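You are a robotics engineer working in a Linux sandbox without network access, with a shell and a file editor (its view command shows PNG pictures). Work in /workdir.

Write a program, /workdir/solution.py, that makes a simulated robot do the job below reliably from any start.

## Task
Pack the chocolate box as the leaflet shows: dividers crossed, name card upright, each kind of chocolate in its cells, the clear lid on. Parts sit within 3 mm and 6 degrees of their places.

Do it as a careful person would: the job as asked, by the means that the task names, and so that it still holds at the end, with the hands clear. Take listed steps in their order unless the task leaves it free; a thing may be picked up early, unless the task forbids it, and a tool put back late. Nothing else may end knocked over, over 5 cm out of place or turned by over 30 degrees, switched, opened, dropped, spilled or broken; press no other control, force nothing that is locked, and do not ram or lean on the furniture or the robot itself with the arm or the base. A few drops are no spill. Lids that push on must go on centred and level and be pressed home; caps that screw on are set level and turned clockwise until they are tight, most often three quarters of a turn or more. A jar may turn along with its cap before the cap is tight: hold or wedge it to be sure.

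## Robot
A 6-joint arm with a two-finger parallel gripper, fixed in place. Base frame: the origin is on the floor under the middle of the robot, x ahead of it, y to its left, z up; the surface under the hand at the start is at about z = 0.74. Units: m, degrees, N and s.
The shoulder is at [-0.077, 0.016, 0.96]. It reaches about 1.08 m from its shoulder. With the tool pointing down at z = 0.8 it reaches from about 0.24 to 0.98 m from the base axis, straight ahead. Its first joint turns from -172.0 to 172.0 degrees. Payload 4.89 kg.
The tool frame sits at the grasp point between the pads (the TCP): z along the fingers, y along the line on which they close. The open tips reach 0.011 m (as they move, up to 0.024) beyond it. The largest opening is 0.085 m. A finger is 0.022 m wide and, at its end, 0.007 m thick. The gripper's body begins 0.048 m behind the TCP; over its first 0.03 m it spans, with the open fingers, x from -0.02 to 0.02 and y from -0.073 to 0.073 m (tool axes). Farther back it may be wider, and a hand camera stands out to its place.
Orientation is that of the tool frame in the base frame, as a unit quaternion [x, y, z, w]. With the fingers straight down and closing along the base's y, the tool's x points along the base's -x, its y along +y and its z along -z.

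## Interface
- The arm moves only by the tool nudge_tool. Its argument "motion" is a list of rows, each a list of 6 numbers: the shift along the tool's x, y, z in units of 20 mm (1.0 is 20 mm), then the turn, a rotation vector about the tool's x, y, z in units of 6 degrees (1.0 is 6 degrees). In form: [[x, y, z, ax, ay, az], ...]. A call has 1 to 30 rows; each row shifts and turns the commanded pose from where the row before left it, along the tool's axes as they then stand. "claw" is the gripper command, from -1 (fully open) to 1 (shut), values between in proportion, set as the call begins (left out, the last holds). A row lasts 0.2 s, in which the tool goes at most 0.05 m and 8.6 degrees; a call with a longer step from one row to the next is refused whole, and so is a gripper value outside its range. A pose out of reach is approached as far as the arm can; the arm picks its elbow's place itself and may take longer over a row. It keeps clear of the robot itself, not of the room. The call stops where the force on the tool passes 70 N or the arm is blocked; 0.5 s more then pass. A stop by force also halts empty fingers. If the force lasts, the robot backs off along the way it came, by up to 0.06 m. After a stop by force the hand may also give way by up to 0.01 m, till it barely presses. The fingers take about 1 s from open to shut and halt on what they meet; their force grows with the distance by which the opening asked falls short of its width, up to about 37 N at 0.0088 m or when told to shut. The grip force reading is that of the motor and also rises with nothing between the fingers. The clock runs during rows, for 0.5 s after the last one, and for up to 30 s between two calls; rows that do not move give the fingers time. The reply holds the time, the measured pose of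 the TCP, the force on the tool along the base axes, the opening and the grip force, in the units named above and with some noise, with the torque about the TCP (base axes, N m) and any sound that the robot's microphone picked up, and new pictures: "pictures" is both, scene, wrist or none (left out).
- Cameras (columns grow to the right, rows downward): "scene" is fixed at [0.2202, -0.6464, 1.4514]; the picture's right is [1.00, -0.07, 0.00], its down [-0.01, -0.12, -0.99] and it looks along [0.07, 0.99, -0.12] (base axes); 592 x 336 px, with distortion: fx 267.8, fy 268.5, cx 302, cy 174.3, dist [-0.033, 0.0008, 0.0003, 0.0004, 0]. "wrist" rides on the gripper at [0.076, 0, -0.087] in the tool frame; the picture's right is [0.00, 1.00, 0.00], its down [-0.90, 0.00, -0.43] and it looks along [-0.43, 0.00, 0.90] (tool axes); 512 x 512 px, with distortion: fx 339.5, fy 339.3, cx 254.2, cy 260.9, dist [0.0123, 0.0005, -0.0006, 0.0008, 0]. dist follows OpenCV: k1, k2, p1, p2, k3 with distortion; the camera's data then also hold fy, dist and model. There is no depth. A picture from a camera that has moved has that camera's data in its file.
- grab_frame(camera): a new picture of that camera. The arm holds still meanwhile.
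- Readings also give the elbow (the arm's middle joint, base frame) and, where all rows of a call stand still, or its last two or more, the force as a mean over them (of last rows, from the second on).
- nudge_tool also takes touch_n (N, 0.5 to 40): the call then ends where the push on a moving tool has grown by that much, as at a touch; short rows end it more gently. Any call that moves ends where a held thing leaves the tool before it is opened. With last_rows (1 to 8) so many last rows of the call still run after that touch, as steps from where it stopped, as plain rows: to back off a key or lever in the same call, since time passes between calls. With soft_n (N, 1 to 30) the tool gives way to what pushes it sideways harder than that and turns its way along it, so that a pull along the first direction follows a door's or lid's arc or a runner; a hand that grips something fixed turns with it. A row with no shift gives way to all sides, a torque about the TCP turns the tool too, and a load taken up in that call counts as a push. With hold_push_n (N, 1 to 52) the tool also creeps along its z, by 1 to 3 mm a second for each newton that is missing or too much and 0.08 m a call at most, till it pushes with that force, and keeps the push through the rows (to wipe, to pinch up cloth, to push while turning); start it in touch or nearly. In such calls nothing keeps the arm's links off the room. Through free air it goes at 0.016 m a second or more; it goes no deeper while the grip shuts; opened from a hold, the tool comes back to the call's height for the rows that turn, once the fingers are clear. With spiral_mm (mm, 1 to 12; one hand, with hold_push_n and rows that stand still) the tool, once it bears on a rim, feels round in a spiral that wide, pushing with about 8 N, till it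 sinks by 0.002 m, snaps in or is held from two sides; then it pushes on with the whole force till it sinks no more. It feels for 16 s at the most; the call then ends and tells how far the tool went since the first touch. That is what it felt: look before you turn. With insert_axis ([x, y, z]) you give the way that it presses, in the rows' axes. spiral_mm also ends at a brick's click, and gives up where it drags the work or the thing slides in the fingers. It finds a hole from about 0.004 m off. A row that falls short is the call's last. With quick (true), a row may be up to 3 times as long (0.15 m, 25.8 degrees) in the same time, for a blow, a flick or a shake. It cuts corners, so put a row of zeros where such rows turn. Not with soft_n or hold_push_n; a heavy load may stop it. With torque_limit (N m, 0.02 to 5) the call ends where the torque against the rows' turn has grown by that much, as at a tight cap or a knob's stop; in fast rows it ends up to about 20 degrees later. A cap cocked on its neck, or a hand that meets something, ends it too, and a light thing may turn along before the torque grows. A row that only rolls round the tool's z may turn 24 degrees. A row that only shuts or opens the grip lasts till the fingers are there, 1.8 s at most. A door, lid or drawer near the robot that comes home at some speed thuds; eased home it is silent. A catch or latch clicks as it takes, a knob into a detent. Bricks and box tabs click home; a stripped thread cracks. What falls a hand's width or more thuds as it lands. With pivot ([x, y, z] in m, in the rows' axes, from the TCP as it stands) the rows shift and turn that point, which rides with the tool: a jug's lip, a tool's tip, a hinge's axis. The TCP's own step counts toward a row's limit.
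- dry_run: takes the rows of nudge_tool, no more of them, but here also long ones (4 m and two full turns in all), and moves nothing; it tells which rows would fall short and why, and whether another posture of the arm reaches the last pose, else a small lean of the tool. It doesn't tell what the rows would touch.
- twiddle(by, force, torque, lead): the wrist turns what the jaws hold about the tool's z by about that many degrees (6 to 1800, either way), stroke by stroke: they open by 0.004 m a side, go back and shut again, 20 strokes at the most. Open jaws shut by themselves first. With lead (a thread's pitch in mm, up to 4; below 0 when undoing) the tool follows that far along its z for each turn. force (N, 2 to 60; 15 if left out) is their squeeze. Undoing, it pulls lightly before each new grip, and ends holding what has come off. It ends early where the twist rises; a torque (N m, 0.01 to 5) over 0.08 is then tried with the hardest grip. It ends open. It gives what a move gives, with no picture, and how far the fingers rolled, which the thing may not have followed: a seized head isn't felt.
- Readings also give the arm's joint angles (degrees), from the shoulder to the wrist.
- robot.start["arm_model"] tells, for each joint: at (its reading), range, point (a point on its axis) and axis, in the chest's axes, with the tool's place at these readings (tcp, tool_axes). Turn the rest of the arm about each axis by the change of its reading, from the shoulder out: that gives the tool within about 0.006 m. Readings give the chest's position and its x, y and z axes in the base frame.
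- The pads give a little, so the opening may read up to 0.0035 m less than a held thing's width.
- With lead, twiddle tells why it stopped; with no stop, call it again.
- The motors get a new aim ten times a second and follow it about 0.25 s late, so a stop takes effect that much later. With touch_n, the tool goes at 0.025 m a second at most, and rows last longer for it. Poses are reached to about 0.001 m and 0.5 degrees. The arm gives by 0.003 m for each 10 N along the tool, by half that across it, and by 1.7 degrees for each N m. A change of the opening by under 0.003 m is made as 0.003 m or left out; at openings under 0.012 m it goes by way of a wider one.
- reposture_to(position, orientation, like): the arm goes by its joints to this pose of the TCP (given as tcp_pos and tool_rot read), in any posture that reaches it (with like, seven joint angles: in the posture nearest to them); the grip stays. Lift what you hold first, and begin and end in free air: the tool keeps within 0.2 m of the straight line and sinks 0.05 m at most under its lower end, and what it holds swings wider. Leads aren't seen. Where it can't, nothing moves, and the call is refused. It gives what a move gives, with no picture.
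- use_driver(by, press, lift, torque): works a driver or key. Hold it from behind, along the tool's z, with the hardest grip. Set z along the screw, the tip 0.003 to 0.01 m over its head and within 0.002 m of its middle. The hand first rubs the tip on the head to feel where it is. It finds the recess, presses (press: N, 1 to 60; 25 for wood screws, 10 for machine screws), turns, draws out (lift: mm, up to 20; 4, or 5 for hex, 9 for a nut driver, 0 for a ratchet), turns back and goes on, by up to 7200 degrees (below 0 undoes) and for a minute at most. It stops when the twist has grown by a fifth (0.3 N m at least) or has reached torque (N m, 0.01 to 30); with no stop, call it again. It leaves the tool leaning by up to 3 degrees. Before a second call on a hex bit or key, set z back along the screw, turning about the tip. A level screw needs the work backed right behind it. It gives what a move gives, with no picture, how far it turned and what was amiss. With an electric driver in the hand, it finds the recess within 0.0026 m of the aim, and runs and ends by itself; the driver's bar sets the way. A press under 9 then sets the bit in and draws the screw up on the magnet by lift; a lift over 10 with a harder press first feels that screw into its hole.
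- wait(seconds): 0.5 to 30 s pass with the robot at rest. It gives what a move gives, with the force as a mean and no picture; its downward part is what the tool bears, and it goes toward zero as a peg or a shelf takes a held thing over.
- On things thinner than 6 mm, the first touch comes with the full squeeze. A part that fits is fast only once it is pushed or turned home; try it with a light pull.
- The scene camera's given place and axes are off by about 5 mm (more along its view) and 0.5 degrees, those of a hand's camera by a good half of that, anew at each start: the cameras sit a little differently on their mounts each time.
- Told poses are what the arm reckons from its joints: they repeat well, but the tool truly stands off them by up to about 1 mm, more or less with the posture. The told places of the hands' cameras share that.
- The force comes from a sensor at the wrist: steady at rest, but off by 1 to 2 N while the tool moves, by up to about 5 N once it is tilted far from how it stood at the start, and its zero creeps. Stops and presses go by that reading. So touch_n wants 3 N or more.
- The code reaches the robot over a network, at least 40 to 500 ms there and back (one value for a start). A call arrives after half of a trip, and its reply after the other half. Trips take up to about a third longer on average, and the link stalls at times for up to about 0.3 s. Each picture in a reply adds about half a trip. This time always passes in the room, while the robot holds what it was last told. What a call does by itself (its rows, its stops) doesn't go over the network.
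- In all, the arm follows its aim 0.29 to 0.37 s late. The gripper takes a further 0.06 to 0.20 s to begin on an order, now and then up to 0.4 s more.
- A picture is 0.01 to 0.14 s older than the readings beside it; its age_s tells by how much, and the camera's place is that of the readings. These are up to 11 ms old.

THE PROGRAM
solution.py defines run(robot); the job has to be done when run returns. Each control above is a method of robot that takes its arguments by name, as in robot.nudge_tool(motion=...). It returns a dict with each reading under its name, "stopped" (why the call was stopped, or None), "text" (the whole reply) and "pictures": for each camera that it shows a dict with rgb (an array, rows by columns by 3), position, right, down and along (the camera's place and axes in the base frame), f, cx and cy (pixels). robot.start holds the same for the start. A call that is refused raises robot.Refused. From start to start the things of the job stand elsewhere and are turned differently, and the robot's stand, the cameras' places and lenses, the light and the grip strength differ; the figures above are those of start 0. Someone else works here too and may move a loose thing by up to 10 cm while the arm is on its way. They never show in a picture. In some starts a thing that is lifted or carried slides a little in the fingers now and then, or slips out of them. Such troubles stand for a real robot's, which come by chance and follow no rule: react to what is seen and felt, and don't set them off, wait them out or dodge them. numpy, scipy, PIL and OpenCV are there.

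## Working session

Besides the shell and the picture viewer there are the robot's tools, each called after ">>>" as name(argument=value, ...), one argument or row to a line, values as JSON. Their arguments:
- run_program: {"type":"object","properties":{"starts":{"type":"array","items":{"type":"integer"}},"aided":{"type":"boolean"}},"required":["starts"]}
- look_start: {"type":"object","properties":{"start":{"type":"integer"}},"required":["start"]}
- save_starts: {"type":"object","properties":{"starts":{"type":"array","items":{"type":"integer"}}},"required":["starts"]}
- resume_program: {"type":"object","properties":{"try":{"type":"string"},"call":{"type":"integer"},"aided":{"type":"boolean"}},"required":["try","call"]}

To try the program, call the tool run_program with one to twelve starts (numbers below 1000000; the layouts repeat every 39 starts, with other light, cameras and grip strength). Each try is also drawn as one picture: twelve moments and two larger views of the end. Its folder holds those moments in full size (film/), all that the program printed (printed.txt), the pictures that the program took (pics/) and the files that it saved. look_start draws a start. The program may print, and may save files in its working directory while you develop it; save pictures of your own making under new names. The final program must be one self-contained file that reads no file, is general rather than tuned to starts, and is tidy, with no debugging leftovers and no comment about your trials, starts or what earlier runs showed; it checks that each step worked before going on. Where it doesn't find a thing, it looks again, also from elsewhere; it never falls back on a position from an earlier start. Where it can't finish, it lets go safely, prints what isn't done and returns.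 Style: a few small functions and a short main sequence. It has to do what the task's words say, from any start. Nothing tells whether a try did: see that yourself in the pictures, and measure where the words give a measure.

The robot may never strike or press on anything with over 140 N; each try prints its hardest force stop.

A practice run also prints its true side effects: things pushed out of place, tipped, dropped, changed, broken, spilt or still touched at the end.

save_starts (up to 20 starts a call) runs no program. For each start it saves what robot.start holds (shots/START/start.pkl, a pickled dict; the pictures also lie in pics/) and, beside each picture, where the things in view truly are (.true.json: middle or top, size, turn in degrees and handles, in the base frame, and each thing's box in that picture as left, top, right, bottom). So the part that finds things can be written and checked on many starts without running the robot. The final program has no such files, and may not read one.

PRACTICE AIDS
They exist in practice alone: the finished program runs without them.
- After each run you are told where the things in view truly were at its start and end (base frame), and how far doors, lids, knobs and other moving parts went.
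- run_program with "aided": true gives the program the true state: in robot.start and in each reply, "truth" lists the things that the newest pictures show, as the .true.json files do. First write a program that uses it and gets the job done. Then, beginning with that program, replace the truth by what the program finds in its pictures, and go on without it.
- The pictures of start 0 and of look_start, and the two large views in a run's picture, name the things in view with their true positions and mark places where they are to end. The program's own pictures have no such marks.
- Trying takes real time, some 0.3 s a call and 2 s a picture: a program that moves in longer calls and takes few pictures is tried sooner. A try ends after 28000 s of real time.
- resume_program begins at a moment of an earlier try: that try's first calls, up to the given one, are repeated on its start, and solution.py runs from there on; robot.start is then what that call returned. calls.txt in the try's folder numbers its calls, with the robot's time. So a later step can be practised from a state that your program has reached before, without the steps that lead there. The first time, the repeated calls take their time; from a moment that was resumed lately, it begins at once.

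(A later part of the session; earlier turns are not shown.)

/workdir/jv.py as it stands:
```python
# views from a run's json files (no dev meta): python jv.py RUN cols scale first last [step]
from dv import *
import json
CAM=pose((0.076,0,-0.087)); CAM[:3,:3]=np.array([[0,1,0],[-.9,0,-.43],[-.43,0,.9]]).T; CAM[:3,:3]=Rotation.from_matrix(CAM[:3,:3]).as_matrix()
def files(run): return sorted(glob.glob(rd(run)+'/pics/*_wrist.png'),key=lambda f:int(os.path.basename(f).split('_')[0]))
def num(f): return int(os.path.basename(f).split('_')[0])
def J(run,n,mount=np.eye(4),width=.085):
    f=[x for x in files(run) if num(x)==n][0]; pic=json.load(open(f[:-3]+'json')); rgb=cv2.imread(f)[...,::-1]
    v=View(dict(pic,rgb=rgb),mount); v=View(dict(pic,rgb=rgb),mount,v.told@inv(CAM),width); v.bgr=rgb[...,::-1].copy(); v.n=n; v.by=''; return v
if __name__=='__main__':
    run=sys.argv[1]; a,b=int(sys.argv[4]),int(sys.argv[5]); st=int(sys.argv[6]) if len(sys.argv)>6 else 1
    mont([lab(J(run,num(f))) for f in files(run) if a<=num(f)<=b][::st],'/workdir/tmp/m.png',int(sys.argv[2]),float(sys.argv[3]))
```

>>> run_program(
  starts=[212,213,214,215,216,217,218,219,220,221,222,244],
)

```text
start 212: the program ran to its end; ended at 2583 s after 1186 calls; force stops 0; side effects: none; picture: runs/040_start212/film.png
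truly, at the start (base frame, m): chocolate box middle [0.442, 0.433, 0.751], turned -154.0 degrees; long divider middle [0.278, 0.612, 0.756], turned -59.0 degrees; long divider middle [0.306, 0.628, 0.756], turned -59.0 degrees; short divider middle [0.333, 0.644, 0.756], turned -59.0 degrees; short divider middle [0.361, 0.661, 0.756], turned -59.0 degrees; short divider middle [0.388, 0.677, 0.756], turned -59.0 degrees; name card middle [0.416, 0.693, 0.764], turned -59.0 degrees; dark chocolate middle [0.766, 0.314, 0.764], turned -145.0 degrees; dark chocolate middle [0.7, 0.521, 0.754], turned -129.0 degrees; dark chocolate middle [0.797, 0.27, 0.758], turned -128.0 degrees; dark chocolate middle [0.752, 0.175, 0.754], turned -168.0 degrees; milk chocolate middle [0.933, 0.33, 0.751], turned -30.0 degrees; milk chocolate middle [0.847, 0.228, 0.751], turned -48.0 degrees; milk chocolate middle [0.848, 0.407, 0.751], turned -101.0 degrees; milk chocolate middle [0.568, 0.299, 0.751], turned -85.0 degrees; pink chocolate middle [0.655, 0.407, 0.762], turned 140.0 degrees
truly, at the end (base frame, m): chocolate box middle [0.443, 0.432, 0.751], turned -154.0 degrees; long divider middle [0.45, 0.417, 0.753], turned -154.0 degrees; long divider middle [0.433, 0.453, 0.753], turned -154.0 degrees; short divider middle [0.442, 0.435, 0.753], turned -64.0 degrees; short divider middle [0.478, 0.453, 0.753], turned -64.0 degrees; short divider middle [0.405, 0.418, 0.753], turned -64.0 degrees; name card middle [0.47, 0.376, 0.761], turned -154.0 degrees; dark chocolate middle [0.46, 0.442, 0.759], turned -43.0 degrees; dark chocolate middle [0.424, 0.427, 0.759], turned -132.0 degrees; dark chocolate middle [0.513, 0.425, 0.759], turned 20.0 degrees; dark chocolate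 middle [0.752, 0.175, 0.754], turned -168.0 degrees; milk chocolate middle [0.441, 0.48, 0.756], turned 26.0 degrees; milk chocolate middle [0.495, 0.461, 0.756], turned 25.0 degrees; milk chocolate middle [0.388, 0.409, 0.756], turned -154.0 degrees; milk chocolate middle [0.441, 0.39, 0.756], turned 25.0 degrees; pink chocolate middle [0.405, 0.372, 0.757], turned -92.0 degrees
Trying again: it slipped out of the fingers
Trying again: it slipped out of the fingers
Trying again: the white chocolate is not between the fingers
Trying again: the white chocolate is not between the fingers
Trying again: the white chocolate is not between the fingers
Trying again: the white chocolate is not between the fingers
Trying again: the white chocolate is not between the fingers
Trying again: the white chocolate is not between the fingers
Trying again: the white chocolate is not between the fingers
Trying again: the white chocolate is not between the fingers
Trying again: the white chocolate is not between the fingers
Trying again: the white chocolate is not between the fingers
Trying again: the white chocolate is not between the fingers
Trying again: the white chocolate is not between the fingers
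Trying again: the white chocolate is not between the fingers
Trying again: the white chocolate is not between the fingers
Trying again: the white chocolate is not between the fingers
Trying again: the white chocolate is not between the fingers
Trying again: the white chocolate is not between the fingers
Trying again: the white chocolate is not between the fingers
Trying again: the white chocolate is not between the fingers
Trying again: the white chocolate is not between the fingers
Trying again: the white chocolate is not between the fingers
Trying again: the white chocolate is not between the fingers
Trying again: the white chocolate is not between the fingers
Trying again: the white chocolate is not between the fingers
Trying again: the white chocolate is not between the fingers
Trying again: the white chocolate is not between the fingers
Trying again: the white chocolate is not between the fingers
Trying again: the white chocolate is not between the fingers
Stopped, as too many tries failed. Not done: chocolates, lid

start 213: the program ran to its end; ended at 1029 s after 498 calls; force stops 0; side effects: none; picture: runs/040_start213/film.png
truly, at the start (base frame, m): chocolate box middle [0.328, 0.659, 0.751], turned 0.0 degrees; long divider middle [0.117, 0.627, 0.756], turned 30.0 degrees; long divider middle [0.101, 0.655, 0.756], turned 30.0 degrees; short divider middle [0.086, 0.683, 0.756], turned 30.0 degrees; short divider middle [0.07, 0.71, 0.756], turned 30.0 degrees; short divider middle [0.054, 0.738, 0.756], turned 30.0 degrees; name card middle [0.038, 0.766, 0.764], turned 30.0 degrees; dark chocolate middle [0.755, 0.607, 0.754], turned 27.0 degrees; dark chocolate middle [0.708, 0.701, 0.754], turned 44.0 degrees; dark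 chocolate middle [0.531, 0.432, 0.754], turned -107.0 degrees; dark chocolate middle [0.585, 0.599, 0.764], turned 24.0 degrees; milk chocolate middle [0.503, 0.64, 0.761], turned -80.0 degrees; milk chocolate middle [0.563, 0.715, 0.761], turned 128.0 degrees; milk chocolate middle [0.641, 0.659, 0.761], turned -4.0 degrees; milk chocolate middle [0.474, 0.457, 0.751], turned 145.0 degrees; pink chocolate middle [0.57, 0.8, 0.752], turned 24.0 degrees
truly, at the end (base frame, m): chocolate box middle [0.328, 0.659, 0.751], turned 0.0 degrees; long divider middle [0.328, 0.676, 0.753], turned 0.0 degrees; long divider middle [0.329, 0.636, 0.753], turned 0.0 degrees; short divider middle [0.329, 0.655, 0.753], turned 90.0 degrees; short divider middle [0.289, 0.656, 0.753], turned 90.0 degrees; short divider middle [0.368, 0.656, 0.753], turned 91.0 degrees; name card middle [0.328, 0.722, 0.761], turned 0.0 degrees; dark chocolate middle [0.389, 0.616, 0.759], turned -2.0 degrees; dark chocolate middle [0.268, 0.695, 0.759], turned 74.0 degrees; dark chocolate middle [0.348, 0.656, 0.759], turned -135.0 degrees; dark chocolate middle [0.309, 0.656, 0.759], turned 69.0 degrees; milk chocolate middle [0.348, 0.696, 0.756], turned 0.0 degrees; milk chocolate middle [0.388, 0.655, 0.756], turned -178.0 degrees; milk chocolate middle [0.308, 0.615, 0.756], turned 90.0 degrees; milk chocolate middle [0.268, 0.655, 0.756], turned 180.0 degrees; pink chocolate middle [0.389, 0.696, 0.757], turned 54.0 degrees
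Trying again: no dark chocolate is where one seemed to be
The box is packed.

start 214: the program ran to its end; ended at 1262 s after 578 calls; force stops 0; side effects: none; picture: runs/040_start214/film.png
truly, at the start (base frame, m): chocolate box middle [0.375, 0.657, 0.751], turned 5.0 degrees; long divider middle [0.213, 0.459, 0.756], turned 23.0 degrees; long divider middle [0.201, 0.489, 0.756], turned 23.0 degrees; short divider middle [0.188, 0.518, 0.756], turned 23.0 degrees; short divider middle [0.176, 0.547, 0.756], turned 23.0 degrees; short divider middle [0.163, 0.577, 0.756], turned 23.0 degrees; name card middle [0.15, 0.606, 0.764], turned 23.0 degrees; dark chocolate middle [0.492, 0.794, 0.754], turned 143.0 degrees; dark chocolate middle [0.383, 0.447, 0.754], turned 118.0 degrees; dark chocolate middle [0.554, 0.795, 0.754], turned 60.0 degrees; milk chocolate middle [0.766, 0.639, 0.751], turned 11.0 degrees; milk chocolate middle [0.604, 0.544, 0.752], turned -167.0 degrees; milk chocolate middle [0.527, 0.688, 0.761], turned -46.0 degrees; pink chocolate middle [0.416, 0.508, 0.752], turned 77.0 degrees; pink chocolate middle [0.577, 0.485, 0.752], turned 23.0 degrees; white chocolate middle [0.573, 0.634, 0.76], turned 129.0 degrees
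truly, at the end (base frame, m): chocolate box middle [0.375, 0.657, 0.751], turned 5.0 degrees; long divider middle [0.374, 0.673, 0.753], turned 5.0 degrees; long divider middle [0.378, 0.634, 0.753], turned 5.0 degrees; short divider middle [0.375, 0.654, 0.753], turned 96.0 degrees; short divider middle [0.336, 0.649, 0.753], turned 96.0 degrees; short divider middle [0.416, 0.657, 0.753], turned 96.0 degrees; name card middle [0.37, 0.719, 0.761], turned 6.0 degrees; dark chocolate middle [0.396, 0.655, 0.759], turned 87.0 degrees; dark chocolate middle [0.312, 0.687, 0.759], turned 154.0 degrees; dark chocolate middle [0.355, 0.65, 0.759], turned 109.0 degrees; dark chocolate middle [0.439, 0.619, 0.759], turned -120.0 degrees; milk chocolate middle [0.359, 0.612, 0.756], turned 94.0 degrees; milk chocolate middle [0.392, 0.693, 0.756], turned -85.0 degrees; milk chocolate middle [0.316, 0.648, 0.756], turned 5.0 degrees; milk chocolate middle [0.436, 0.658, 0.756], turned -175.0 degrees; pink chocolate middle [0.432, 0.698, 0.757], turned 124.0 degrees
Trying again: no pink chocolate is where one seemed to be
The box is packed.

start 215: the program ran to its end; ended at 1294 s after 616 calls; force stops 0; side effects: none; picture: runs/040_start215/film.png
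truly, at the start (base frame, m): chocolate box middle [0.562, 0.244, 0.751], turned 132.0 degrees; long divider middle [0.472, 0.491, 0.756], turned -29.0 degrees; long divider middle [0.488, 0.519, 0.756], turned -29.0 degrees; short divider middle [0.503, 0.547, 0.756], turned -29.0 degrees; short divider middle [0.518, 0.575, 0.756], turned -29.0 degrees; short divider middle [0.534, 0.604, 0.756], turned -29.0 degrees; name card middle [0.549, 0.632, 0.764], turned -29.0 degrees; dark chocolate middle [0.976, 0.037, 0.754], turned 175.0 degrees; dark chocolate middle [0.76, 0.321, 0.753], turned -133.0 degrees; dark chocolate middle [0.743, 0.089, 0.754], turned -71.0 degrees; dark chocolate middle [0.676, 0.101, 0.754], turned 87.0 degrees; milk chocolate middle [0.786, 0.507, 0.751], turned -38.0 degrees; milk chocolate middle [0.867, 0.006, 0.751], turned -95.0 degrees; milk chocolate middle [0.889, 0.258, 0.761], turned 96.0 degrees; milk chocolate middle [1.035, 0.243, 0.751], turned -137.0 degrees; pink chocolate middle [0.872, 0.323, 0.757], turned 75.0 degrees
truly, at the end (base frame, m): chocolate box middle [0.562, 0.243, 0.751], turned 132.0 degrees; long divider middle [0.551, 0.233, 0.753], turned -48.0 degrees; long divider middle [0.58, 0.259, 0.753], turned -48.0 degrees; short divider middle [0.566, 0.246, 0.753], turned 42.0 degrees; short divider middle [0.593, 0.216, 0.753], turned 42.0 degrees; short divider middle [0.539, 0.276, 0.753], turned 42.0 degrees; name card middle [0.516, 0.201, 0.761], turned 132.0 degrees; dark chocolate middle [0.552, 0.261, 0.759], turned 125.0 degrees; dark chocolate middle [0.554, 0.318, 0.759], turned -93.0 degrees; dark chocolate middle [0.579, 0.232, 0.759], turned -28.0 degrees; dark chocolate middle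 [0.576, 0.175, 0.759], turned 113.0 degrees; milk chocolate middle [0.606, 0.202, 0.756], turned -48.0 degrees; milk chocolate middle [0.522, 0.235, 0.756], turned -49.0 degrees; milk chocolate middle [0.525, 0.291, 0.756], turned 133.0 degrees; milk chocolate middle [0.607, 0.258, 0.756], turned -48.0 degrees; pink chocolate middle [0.635, 0.228, 0.757], turned -9.0 degrees
The box is packed.

start 216: the program ran to its end; ended at 1233 s after 568 calls; force stops 0; side effects: none; picture: runs/040_start216/film.png
truly, at the start (base frame, m): chocolate box middle [0.291, 0.706, 0.751], turned 5.0 degrees; long divider middle [0.073, 0.695, 0.756], turned 2.0 degrees; long divider middle [0.072, 0.727, 0.756], turned 2.0 degrees; short divider middle [0.071, 0.759, 0.756], turned 2.0 degrees; short divider middle [0.07, 0.791, 0.756], turned 2.0 degrees; short divider middle [0.069, 0.823, 0.756], turned 2.0 degrees; name card middle [0.068, 0.855, 0.764], turned 2.0 degrees; dark chocolate middle [0.379, 0.524, 0.754], turned -19.0 degrees; dark chocolate middle [0.574, 0.788, 0.764], turned -160.0 degrees; dark chocolate middle [0.625, 0.833, 0.754], turned -167.0 degrees; dark chocolate middle [0.603, 0.689, 0.764], turned 15.0 degrees; milk chocolate middle [0.568, 0.637, 0.761], turned 138.0 degrees; milk chocolate middle [0.507, 0.624, 0.761], turned -12.0 degrees; milk chocolate middle [0.37, 0.592, 0.751], turned -135.0 degrees; milk chocolate middle [0.436, 0.506, 0.751], turned 53.0 degrees; pink chocolate middle [0.719, 0.641, 0.752], turned 67.0 degrees
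truly, at the end (base frame, m): chocolate box middle [0.292, 0.707, 0.751], turned 6.0 degrees; long divider middle [0.291, 0.724, 0.753], turned 6.0 degrees; long divider middle [0.295, 0.684, 0.753], turned 6.0 degrees; short divider middle [0.293, 0.704, 0.753], turned 96.0 degrees; short divider middle [0.253, 0.7, 0.753], turned 96.0 degrees; short divider middle [0.333, 0.708, 0.753], turned 95.0 degrees; name card middle [0.286, 0.769, 0.761], turned 6.0 degrees; dark chocolate middle [0.273, 0.701, 0.759], turned 32.0 degrees; dark chocolate middle [0.311, 0.706, 0.759], turned 159.0 degrees; dark chocolate middle [0.356, 0.67, 0.759], turned -158.0 degrees; dark chocolate middle [0.229, 0.737, 0.759], turned 53.0 degrees; milk chocolate middle [0.277, 0.662, 0.756], turned -176.0 degrees; milk chocolate middle [0.352, 0.71, 0.756], turned 5.0 degrees; milk chocolate middle [0.233, 0.697, 0.756], turned -83.0 degrees; milk chocolate middle [0.308, 0.745, 0.756], turned 96.0 degrees; pink chocolate middle [0.236, 0.658, 0.757], turned 103.0 degrees
The box is packed.

start 217: the program ran to its end; ended at 967 s after 512 calls; force stops 0; side effects: none; picture: runs/040_start217/film.png
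truly, at the start (base frame, m): chocolate box middle [0.225, 0.538, 0.751], turned -9.0 degrees; long divider middle [0.0, 0.539, 0.756], turned -9.0 degrees; long divider middle [0.005, 0.571, 0.756], turned -9.0 degrees; short divider middle [0.01, 0.603, 0.756], turned -9.0 degrees; short divider middle [0.015, 0.634, 0.756], turned -9.0 degrees; short divider middle [0.02, 0.666, 0.756], turned -9.0 degrees; name card middle [0.025, 0.698, 0.764], turned -9.0 degrees; dark chocolate middle [0.552, 0.797, 0.754], turned 34.0 degrees; dark chocolate middle [0.178, 0.723, 0.754], turned -175.0 degrees; dark chocolate middle [0.422, 0.83, 0.754], turned 168.0 degrees; dark chocolate middle [0.52, 0.449, 0.754], turned 88.0 degrees; milk chocolate middle [0.601, 0.666, 0.761], turned 98.0 degrees; milk chocolate middle [0.39, 0.51, 0.751], turned 178.0 degrees; milk chocolate middle [0.535, 0.603, 0.761], turned 171.0 degrees; milk chocolate middle [0.321, 0.685, 0.751], turned 125.0 degrees; pink chocolate middle [0.608, 0.802, 0.752], turned -98.0 degrees
truly, at the end (base frame, m): chocolate box middle [0.226, 0.538, 0.751], turned -9.0 degrees; long divider middle [0.228, 0.554, 0.753], turned 172.0 degrees; long divider middle [0.223, 0.515, 0.753], turned 172.0 degrees; short divider middle [0.225, 0.535, 0.753], turned -98.0 degrees; short divider middle [0.186, 0.541, 0.753], turned -98.0 degrees; short divider middle [0.265, 0.529, 0.753], turned -98.0 degrees; name card middle [0.236, 0.599, 0.761], turned -8.0 degrees; dark chocolate middle [0.278, 0.486, 0.759], turned -18.0 degrees; dark chocolate middle [0.205, 0.537, 0.759], turned -168.0 degrees; dark chocolate middle [0.245, 0.531, 0.759], turned 100.0 degrees; dark chocolate middle [0.172, 0.582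, 0.759], turned 127.0 degrees; milk chocolate middle [0.2, 0.496, 0.756], turned 170.0 degrees; milk chocolate middle [0.251, 0.57, 0.756], turned 169.0 degrees; milk chocolate middle [0.285, 0.525, 0.756], turned 171.0 degrees; milk chocolate middle [0.166, 0.542, 0.756], turned 168.0 degrees; pink chocolate middle [0.161, 0.502, 0.757], turned -75.0 degrees
The box is packed.

start 218: the program ran to its end; ended at 1030 s after 538 calls; force stops 0; side effects: none; picture: runs/040_start218/film.png
truly, at the start (base frame, m): chocolate box middle [0.309, 0.666, 0.751], turned -2.0 degrees; long divider middle [0.128, 0.585, 0.756], turned 28.0 degrees; long divider middle [0.113, 0.613, 0.756], turned 28.0 degrees; short divider middle [0.098, 0.642, 0.756], turned 28.0 degrees; short divider middle [0.084, 0.67, 0.756], turned 28.0 degrees; short divider middle [0.069, 0.698, 0.756], turned 28.0 degrees; name card middle [0.054, 0.727, 0.764], turned 28.0 degrees; dark chocolate middle [0.69, 0.762, 0.754], turned -144.0 degrees; dark chocolate middle [0.408, 0.538, 0.754], turned -47.0 degrees; dark chocolate middle [0.627, 0.831, 0.754], turned 69.0 degrees; dark chocolate middle [0.514, 0.439, 0.754], turned 166.0 degrees; milk chocolate middle [0.319, 0.508, 0.751], turned 113.0 degrees; milk chocolate middle [0.47, 0.854, 0.751], turned 174.0 degrees; milk chocolate middle [0.621, 0.5, 0.751], turned -133.0 degrees; milk chocolate middle [0.458, 0.469, 0.751], turned -48.0 degrees; pink chocolate middle [0.743, 0.676, 0.752], turned -53.0 degrees
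truly, at the end (base frame, m): chocolate box middle [0.309, 0.666, 0.751], turned -2.0 degrees; long divider middle [0.31, 0.683, 0.753], turned -2.0 degrees; long divider middle [0.309, 0.643, 0.753], turned -2.0 degrees; short divider middle [0.309, 0.663, 0.753], turned 88.0 degrees; short divider middle [0.269, 0.664, 0.753], turned 89.0 degrees; short divider middle [0.35, 0.662, 0.753], turned 88.0 degrees; name card middle [0.311, 0.728, 0.761], turned -2.0 degrees; dark chocolate middle [0.29, 0.663, 0.759], turned -101.0 degrees; dark chocolate middle [0.251, 0.704, 0.759], turned -20.0 degrees; dark chocolate middle [0.329, 0.661, 0.759], turned 25.0 degrees; dark chocolate middle [0.368, 0.621, 0.759], turned 133.0 degrees; milk chocolate middle [0.288, 0.623, 0.756], turned 178.0 degrees; milk chocolate middle [0.369, 0.66, 0.756], turned 178.0 degrees; milk chocolate middle [0.331, 0.702, 0.756], turned -92.0 degrees; milk chocolate middle [0.249, 0.663, 0.756], turned -2.0 degrees; pink chocolate middle [0.248, 0.624, 0.757], turned -23.0 degrees
Trying again: the white chocolate has moved
The box is packed.

start 219: the program ran to its end; ended at 1229 s after 563 calls; force stops 0; side effects: none; picture: runs/040_start219/film.png
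truly, at the start (base frame, m): chocolate box middle [0.414, 0.604, 0.751], turned -4.0 degrees; long divider middle [0.167, 0.529, 0.756], turned -22.0 degrees; long divider middle [0.179, 0.558, 0.756], turned -22.0 degrees; short divider middle [0.191, 0.588, 0.756], turned -22.0 degrees; short divider middle [0.203, 0.618, 0.756], turned -22.0 degrees; short divider middle [0.215, 0.648, 0.756], turned -22.0 degrees; name card middle [0.227, 0.677, 0.764], turned -22.0 degrees; dark chocolate middle [0.347, 0.45, 0.754], turned 55.0 degrees; dark chocolate middle [0.511, 0.521, 0.753], turned -89.0 degrees; dark chocolate middle [0.807, 0.695, 0.754], turned 99.0 degrees; dark chocolate middle [0.406, 0.45, 0.754], turned -77.0 degrees; milk chocolate middle [0.592, 0.459, 0.751], turned -97.0 degrees; milk chocolate middle [0.776, 0.482, 0.751], turned 179.0 degrees; milk chocolate middle [0.7, 0.562, 0.761], turned 93.0 degrees; milk chocolate middle [0.552, 0.733, 0.751], turned -172.0 degrees; pink chocolate middle [0.569, 0.597, 0.762], turned -119.0 degrees
truly, at the end (base frame, m): chocolate box middle [0.415, 0.605, 0.751], turned -5.0 degrees; long divider middle [0.417, 0.621, 0.753], turned -5.0 degrees; long divider middle [0.413, 0.582, 0.753], turned -5.0 degrees; short divider middle [0.415, 0.602, 0.753], turned 85.0 degrees; short divider middle [0.375, 0.605, 0.753], turned 86.0 degrees; short divider middle [0.455, 0.599, 0.753], turned 85.0 degrees; name card middle [0.42, 0.667, 0.761], turned -5.0 degrees; dark chocolate middle [0.395, 0.603, 0.759], turned 95.0 degrees; dark chocolate middle [0.472, 0.556, 0.759], turned -122.0 degrees; dark chocolate middle [0.358, 0.645, 0.759], turned 137.0 degrees; dark chocolate middle [0.436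, 0.599, 0.759], turned -124.0 degrees; milk chocolate middle [0.355, 0.605, 0.756], turned -5.0 degrees; milk chocolate middle [0.475, 0.595, 0.756], turned -96.0 degrees; milk chocolate middle [0.391, 0.563, 0.756], turned 175.0 degrees; milk chocolate middle [0.438, 0.639, 0.756], turned 176.0 degrees; pink chocolate middle [0.478, 0.636, 0.757], turned -79.0 degrees
Trying again: no white chocolate is where one seemed to be
The box is packed.

start 220: the program ran to its end; ended at 982 s after 502 calls; force stops 0; side effects: none; picture: runs/040_start220/film.png
truly, at the start (base frame, m): chocolate box middle [0.539, 0.504, 0.751], turned -37.0 degrees; long divider middle [0.323, 0.599, 0.756], turned -28.0 degrees; long divider middle [0.338, 0.628, 0.756], turned -28.0 degrees; short divider middle [0.353, 0.656, 0.756], turned -28.0 degrees; short divider middle [0.368, 0.684, 0.756], turned -28.0 degrees; short divider middle [0.383, 0.712, 0.756], turned -28.0 degrees; name card middle [0.398, 0.74, 0.764], turned -28.0 degrees; dark chocolate middle [0.537, 0.226, 0.754], turned -108.0 degrees; dark chocolate middle [0.607, 0.283, 0.754], turned -168.0 degrees; dark chocolate middle [0.73, 0.246, 0.764], turned -140.0 degrees; dark chocolate middle [0.522, 0.313, 0.754], turned 6.0 degrees; milk chocolate middle [0.882, 0.286, 0.751], turned 10.0 degrees; milk chocolate middle [0.358, 0.457, 0.751], turned -106.0 degrees; milk chocolate middle [0.772, 0.511, 0.751], turned -124.0 degrees; milk chocolate middle [0.447, 0.384, 0.751], turned -43.0 degrees; pink chocolate middle [0.809, 0.452, 0.752], turned -95.0 degrees
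truly, at the end (base frame, m): chocolate box middle [0.54, 0.505, 0.751], turned -37.0 degrees; long divider middle [0.55, 0.518, 0.753], turned -37.0 degrees; long divider middle [0.526, 0.486, 0.753], turned -37.0 degrees; short divider middle [0.538, 0.502, 0.753], turned 53.0 degrees; short divider middle [0.506, 0.526, 0.753], turned 54.0 degrees; short divider middle [0.57, 0.478, 0.753], turned 53.0 degrees; name card middle [0.578, 0.555, 0.761], turned -37.0 degrees; dark chocolate middle [0.561, 0.433, 0.759], turned -157.0 degrees; dark chocolate middle [0.514, 0.57, 0.759], turned -146.0 degrees; dark chocolate middle [0.521, 0.513, 0.759], turned -100.0 degrees; dark chocolate middle [0.554, 0.489, 0.759], turned -45.0 degrees; milk chocolate middle [0.577, 0.521, 0.756], turned 53.0 degrees; milk chocolate middle [0.498, 0.482, 0.756], turned -126.0 degrees; milk chocolate middle [0.489, 0.538, 0.756], turned -127.0 degrees; milk chocolate middle [0.586, 0.467, 0.756], turned -37.0 degrees; pink chocolate middle [0.466, 0.505, 0.757], turned -72.0 degrees
Trying again: no white chocolate is where one seemed to be
The box is packed.

start 221: the program ran to its end; ended at 1270 s after 565 calls; force stops 0; side effects: none; picture: runs/040_start221/film.png
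truly, at the start (base frame, m): chocolate box middle [0.424, 0.596, 0.751], turned 4.0 degrees; long divider middle [0.15, 0.63, 0.756], turned -24.0 degrees; long divider middle [0.163, 0.659, 0.756], turned -24.0 degrees; short divider middle [0.176, 0.688, 0.756], turned -24.0 degrees; short divider middle [0.189, 0.717, 0.756], turned -24.0 degrees; short divider middle [0.202, 0.747, 0.756], turned -24.0 degrees; name card middle [0.215, 0.776, 0.764], turned -24.0 degrees; dark chocolate middle [0.428, 0.368, 0.754], turned 154.0 degrees; dark chocolate middle [0.457, 0.422, 0.754], turned -54.0 degrees; dark chocolate middle [0.768, 0.487, 0.754], turned -23.0 degrees; dark chocolate middle [0.58, 0.747, 0.754], turned 135.0 degrees; milk chocolate middle [0.256, 0.557, 0.751], turned 64.0 degrees; milk chocolate middle [0.75, 0.556, 0.761], turned 59.0 degrees; milk chocolate middle [0.625, 0.701, 0.751], turned -118.0 degrees; milk chocolate middle [0.571, 0.413, 0.751], turned -39.0 degrees; pink chocolate middle [0.683, 0.453, 0.752], turned 64.0 degrees
truly, at the end (base frame, m): chocolate box middle [0.425, 0.597, 0.751], turned 5.0 degrees; long divider middle [0.423, 0.613, 0.753], turned -175.0 degrees; long divider middle [0.427, 0.574, 0.753], turned -175.0 degrees; short divider middle [0.425, 0.594, 0.753], turned -85.0 degrees; short divider middle [0.386, 0.59, 0.753], turned -85.0 degrees; short divider middle [0.465, 0.597, 0.753], turned -85.0 degrees; name card middle [0.42, 0.659, 0.761], turned 5.0 degrees; dark chocolate middle [0.488, 0.557, 0.759], turned 128.0 degrees; dark chocolate middle [0.445, 0.595, 0.759], turned -78.0 degrees; dark chocolate middle [0.362, 0.627, 0.759], turned 26.0 degrees; dark chocolate middle [0.405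, 0.59, 0.759], turned 171.0 degrees; milk chocolate middle [0.441, 0.635, 0.756], turned 95.0 degrees; milk chocolate middle [0.409, 0.552, 0.756], turned 6.0 degrees; milk chocolate middle [0.365, 0.586, 0.756], turned 4.0 degrees; milk chocolate middle [0.486, 0.598, 0.756], turned -87.0 degrees; pink chocolate middle [0.482, 0.637, 0.757], turned 128.0 degrees
The box is packed.

start 222: the program ran to its end; ended at 1039 s after 539 calls; force stops 0; side effects: none; picture: runs/040_start222/film.png
truly, at the start (base frame, m): chocolate box middle [0.294, 0.571, 0.751], turned 179.0 degrees; long divider middle [0.071, 0.435, 0.756], turned -2.0 degrees; long divider middle [0.072, 0.467, 0.756], turned -2.0 degrees; short divider middle [0.073, 0.499, 0.756], turned -2.0 degrees; short divider middle [0.074, 0.531, 0.756], turned -2.0 degrees; short divider middle [0.075, 0.563, 0.756], turned -2.0 degrees; name card middle [0.076, 0.595, 0.764], turned -2.0 degrees; dark chocolate middle [0.356, 0.376, 0.754], turned -16.0 degrees; dark chocolate middle [0.589, 0.623, 0.764], turned -162.0 degrees; dark chocolate middle [0.558, 0.52, 0.764], turned 73.0 degrees; dark chocolate middle [0.73, 0.726, 0.754], turned 22.0 degrees; milk chocolate middle [0.23, 0.445, 0.751], turned -13.0 degrees; milk chocolate middle [0.675, 0.482, 0.751], turned -69.0 degrees; milk chocolate middle [0.733, 0.641, 0.751], turned -158.0 degrees; milk chocolate middle [0.732, 0.548, 0.751], turned -97.0 degrees; pink chocolate middle [0.664, 0.714, 0.752], turned -68.0 degrees
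truly, at the end (base frame, m): chocolate box middle [0.296, 0.574, 0.751], turned 180.0 degrees; long divider middle [0.296, 0.558, 0.753], turned 0.0 degrees; long divider middle [0.296, 0.598, 0.753], turned 0.0 degrees; short divider middle [0.297, 0.578, 0.753], turned 90.0 degrees; short divider middle [0.337, 0.578, 0.753], turned 90.0 degrees; short divider middle [0.256, 0.578, 0.753], turned 90.0 degrees; name card middle [0.297, 0.511, 0.761], turned -180.0 degrees; dark chocolate middle [0.237, 0.617, 0.759], turned -45.0 degrees; dark chocolate middle [0.357, 0.537, 0.759], turned -139.0 degrees; dark chocolate middle [0.276, 0.577, 0.759], turned 45.0 degrees; dark chocolate middle [0.315, 0.576, 0.759], turned 19.0 degrees; milk chocolate middle [0.357, 0.578, 0.756], turned 0.0 degrees; milk chocolate middle [0.277, 0.537, 0.756], turned -1.0 degrees; milk chocolate middle [0.317, 0.616, 0.756], turned -90.0 degrees; milk chocolate middle [0.237, 0.576, 0.756], turned -1.0 degrees; pink chocolate middle [0.357, 0.616, 0.757], turned -57.0 degrees
Trying again: no dark chocolate is where one seemed to be
The box is packed.

start 244: the program ran to its end; ended at 1293 s after 657 calls; force stops 0; side effects: none; picture: runs/040_start244/film.png
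truly, at the start (base frame, m): chocolate box middle [0.347, 0.46, 0.751], turned -170.0 degrees; long divider middle [0.075, 0.517, 0.756], turned -29.0 degrees; long divider middle [0.09, 0.545, 0.756], turned -29.0 degrees; short divider middle [0.106, 0.573, 0.756], turned -29.0 degrees; short divider middle [0.121, 0.601, 0.756], turned -29.0 degrees; short divider middle [0.137, 0.629, 0.756], turned -29.0 degrees; name card middle [0.152, 0.657, 0.764], turned -29.0 degrees; dark chocolate middle [0.749, 0.657, 0.754], turned 117.0 degrees; dark chocolate middle [0.527, 0.66, 0.764], turned 10.0 degrees; dark chocolate middle [0.656, 0.592, 0.764], turned 58.0 degrees; dark chocolate middle [0.617, 0.402, 0.754], turned 65.0 degrees; milk chocolate middle [0.234, 0.76, 0.751], turned -62.0 degrees; milk chocolate middle [0.578, 0.76, 0.751], turned 1.0 degrees; milk chocolate middle [0.613, 0.499, 0.751], turned -114.0 degrees; milk chocolate middle [0.482, 0.364, 0.751], turned -62.0 degrees; pink chocolate middle [0.413, 0.799, 0.752], turned 176.0 degrees
truly, at the end (base frame, m): chocolate box middle [0.348, 0.46, 0.751], turned -170.0 degrees; long divider middle [0.351, 0.444, 0.753], turned -170.0 degrees; long divider middle [0.344, 0.484, 0.753], turned -170.0 degrees; short divider middle [0.347, 0.464, 0.753], turned -80.0 degrees; short divider middle [0.387, 0.472, 0.753], turned -80.0 degrees; short divider middle [0.308, 0.457, 0.753], turned -80.0 degrees; name card middle [0.358, 0.399, 0.761], turned -170.0 degrees; dark chocolate middle [0.328, 0.46, 0.759], turned 96.0 degrees; dark chocolate middle [0.367, 0.467, 0.759], turned 66.0 degrees; dark chocolate middle [0.414, 0.435, 0.759], turned 96.0 degrees; dark chocolate middle [0.281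, 0.493, 0.759], turned 46.0 degrees; milk chocolate middle [0.335, 0.421, 0.756], turned -80.0 degrees; milk chocolate middle [0.289, 0.452, 0.756], turned 11.0 degrees; milk chocolate middle [0.36, 0.506, 0.756], turned -80.0 degrees; milk chocolate middle [0.407, 0.473, 0.756], turned 11.0 degrees; pink chocolate middle [0.399, 0.513, 0.757], turned -173.0 degrees
Trying again: it slipped out of the fingers
Trying again: it slipped out of the fingers
Trying again: no pink chocolate is where one seemed to be
Trying again: the fingers met something beside the milk chocolate
The box is packed.
```

```bash
cd /workdir && export PYTHONPATH=$PYTHONPATH:.:tmp && grep -n -i -E "left the tool|thud|sound" runs/040_start212/calls.txt | head; sed -n 1,3p runs/040_start212/calls.txt | cut -c1-300; ls runs/040_start212; ls runs/040_start212/pics | wc -l
```

```text
1 2.8 s nudge_tool
2 4.0 s nudge_tool
3 7.8 s nudge_tool
calls.txt
film
film.png
pics
printed.txt
solution.py
560
```

View /workdir/runs/040_start212/film.png

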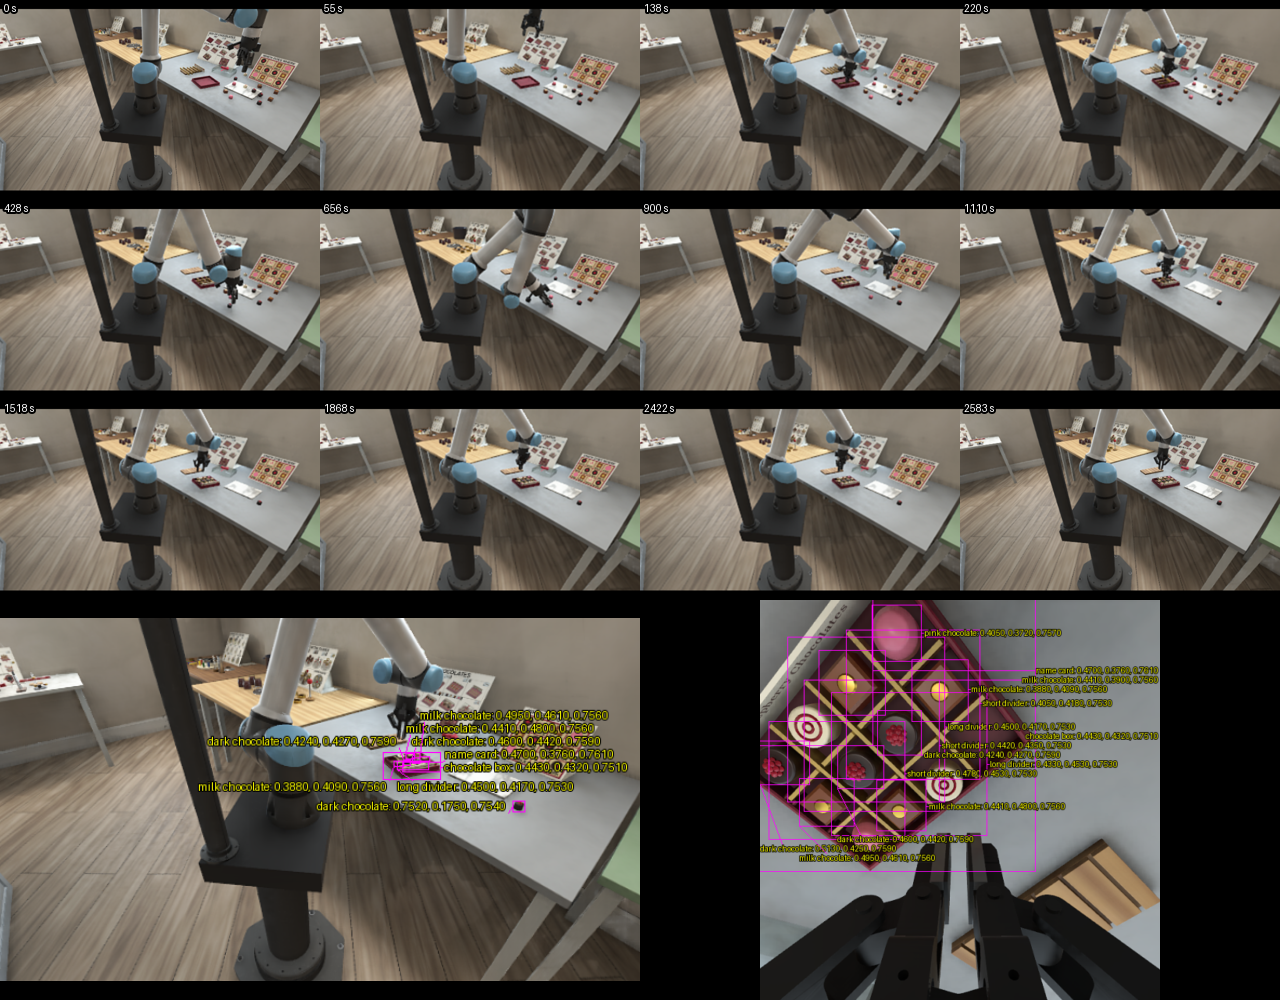

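```bash
cd /workdir && export PYTHONPATH=$PYTHONPATH:.:tmp && ls runs/040_start212/pics | grep png | sed 's/_wrist.png//' | sort -n | tr '\n' ' ' | cut -c400-1400; python jv.py 040_start212 4 0.75 545 610
```

```text
70 472 474 478 490 492 494 498 505 515 517 519 523 534 536 539 541 543 545 547 549 551 555 563 572 574 576 580 587 597 599 601 605 612 622 624 626 628 630 632 634 657 659 661 663 665 667 669 684 686 688 690 692 705 707 709 711 714 727 729 731 733 735 749 751 753 755 757 770 772 774 776 778 792 794 796 798 800 813 815 817 820 822 835 837 839 841 843 856 859 861 863 865 878 880 882 884 886 900 902 904 906 908 921 923 925 927 929 943 945 947 949 951 964 966 968 970 972 986 988 990 992 994 1007 1009 1011 1013 1015 1028 1031 1033 1035 1037 1050 1052 1054 1056 1058 1071 1073 1075 1077 1080 1093 1095 1097 1099 1101 1114 1116 1118 1120 1122 1136 1138 1140 1142 1144 1157 1159 1161 1163 1165 1178 1180 1182 1184 1186 1200 1202 1204 1206 1208 1221 1223 1225 1227 1229 1242 1244 1247 1249 1251 
```

View /workdir/tmp/m.png

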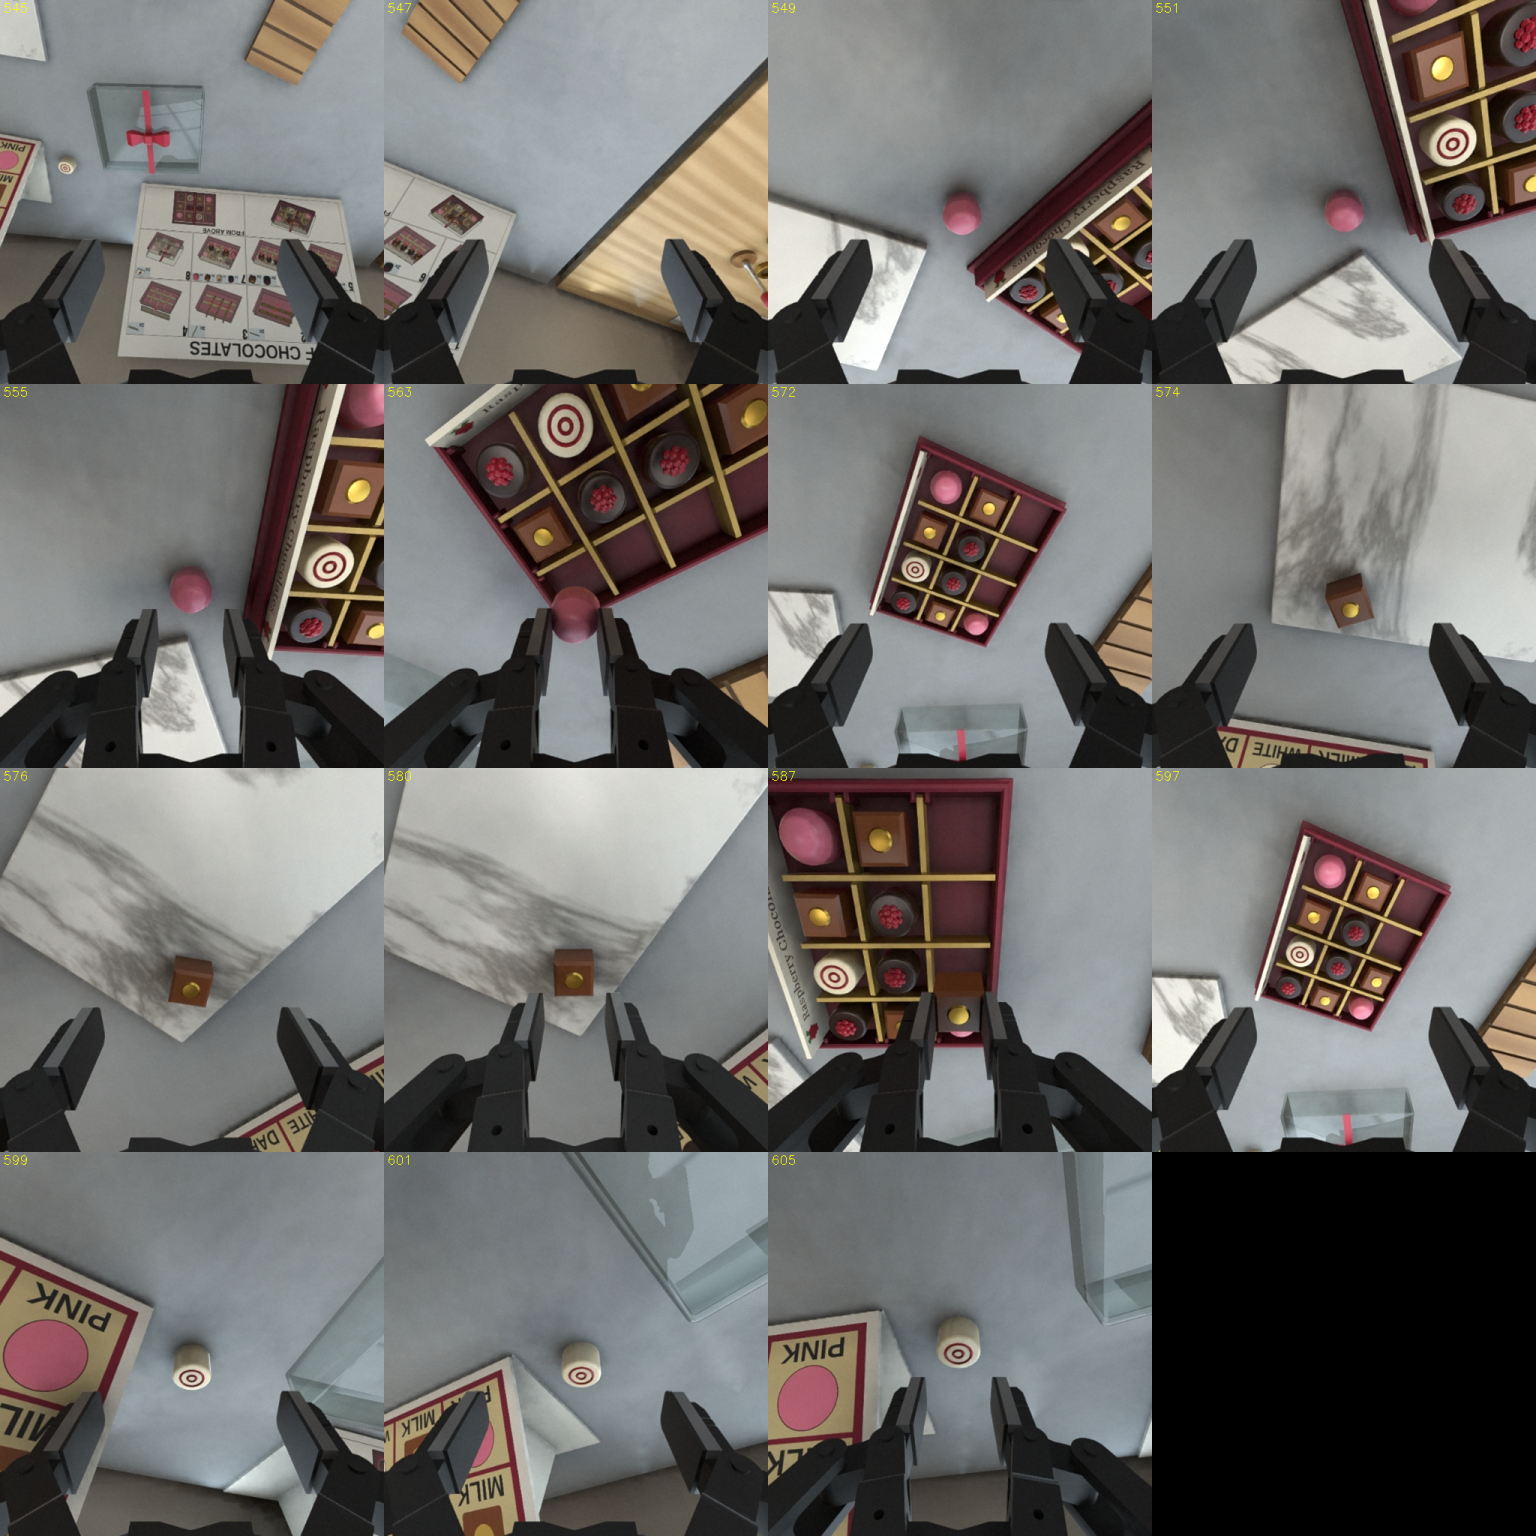

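```bash
cd /workdir && export PYTHONPATH=$PYTHONPATH:.:tmp && python jv.py 040_start212 4 0.75 612 692
```

```text
(no output)
```

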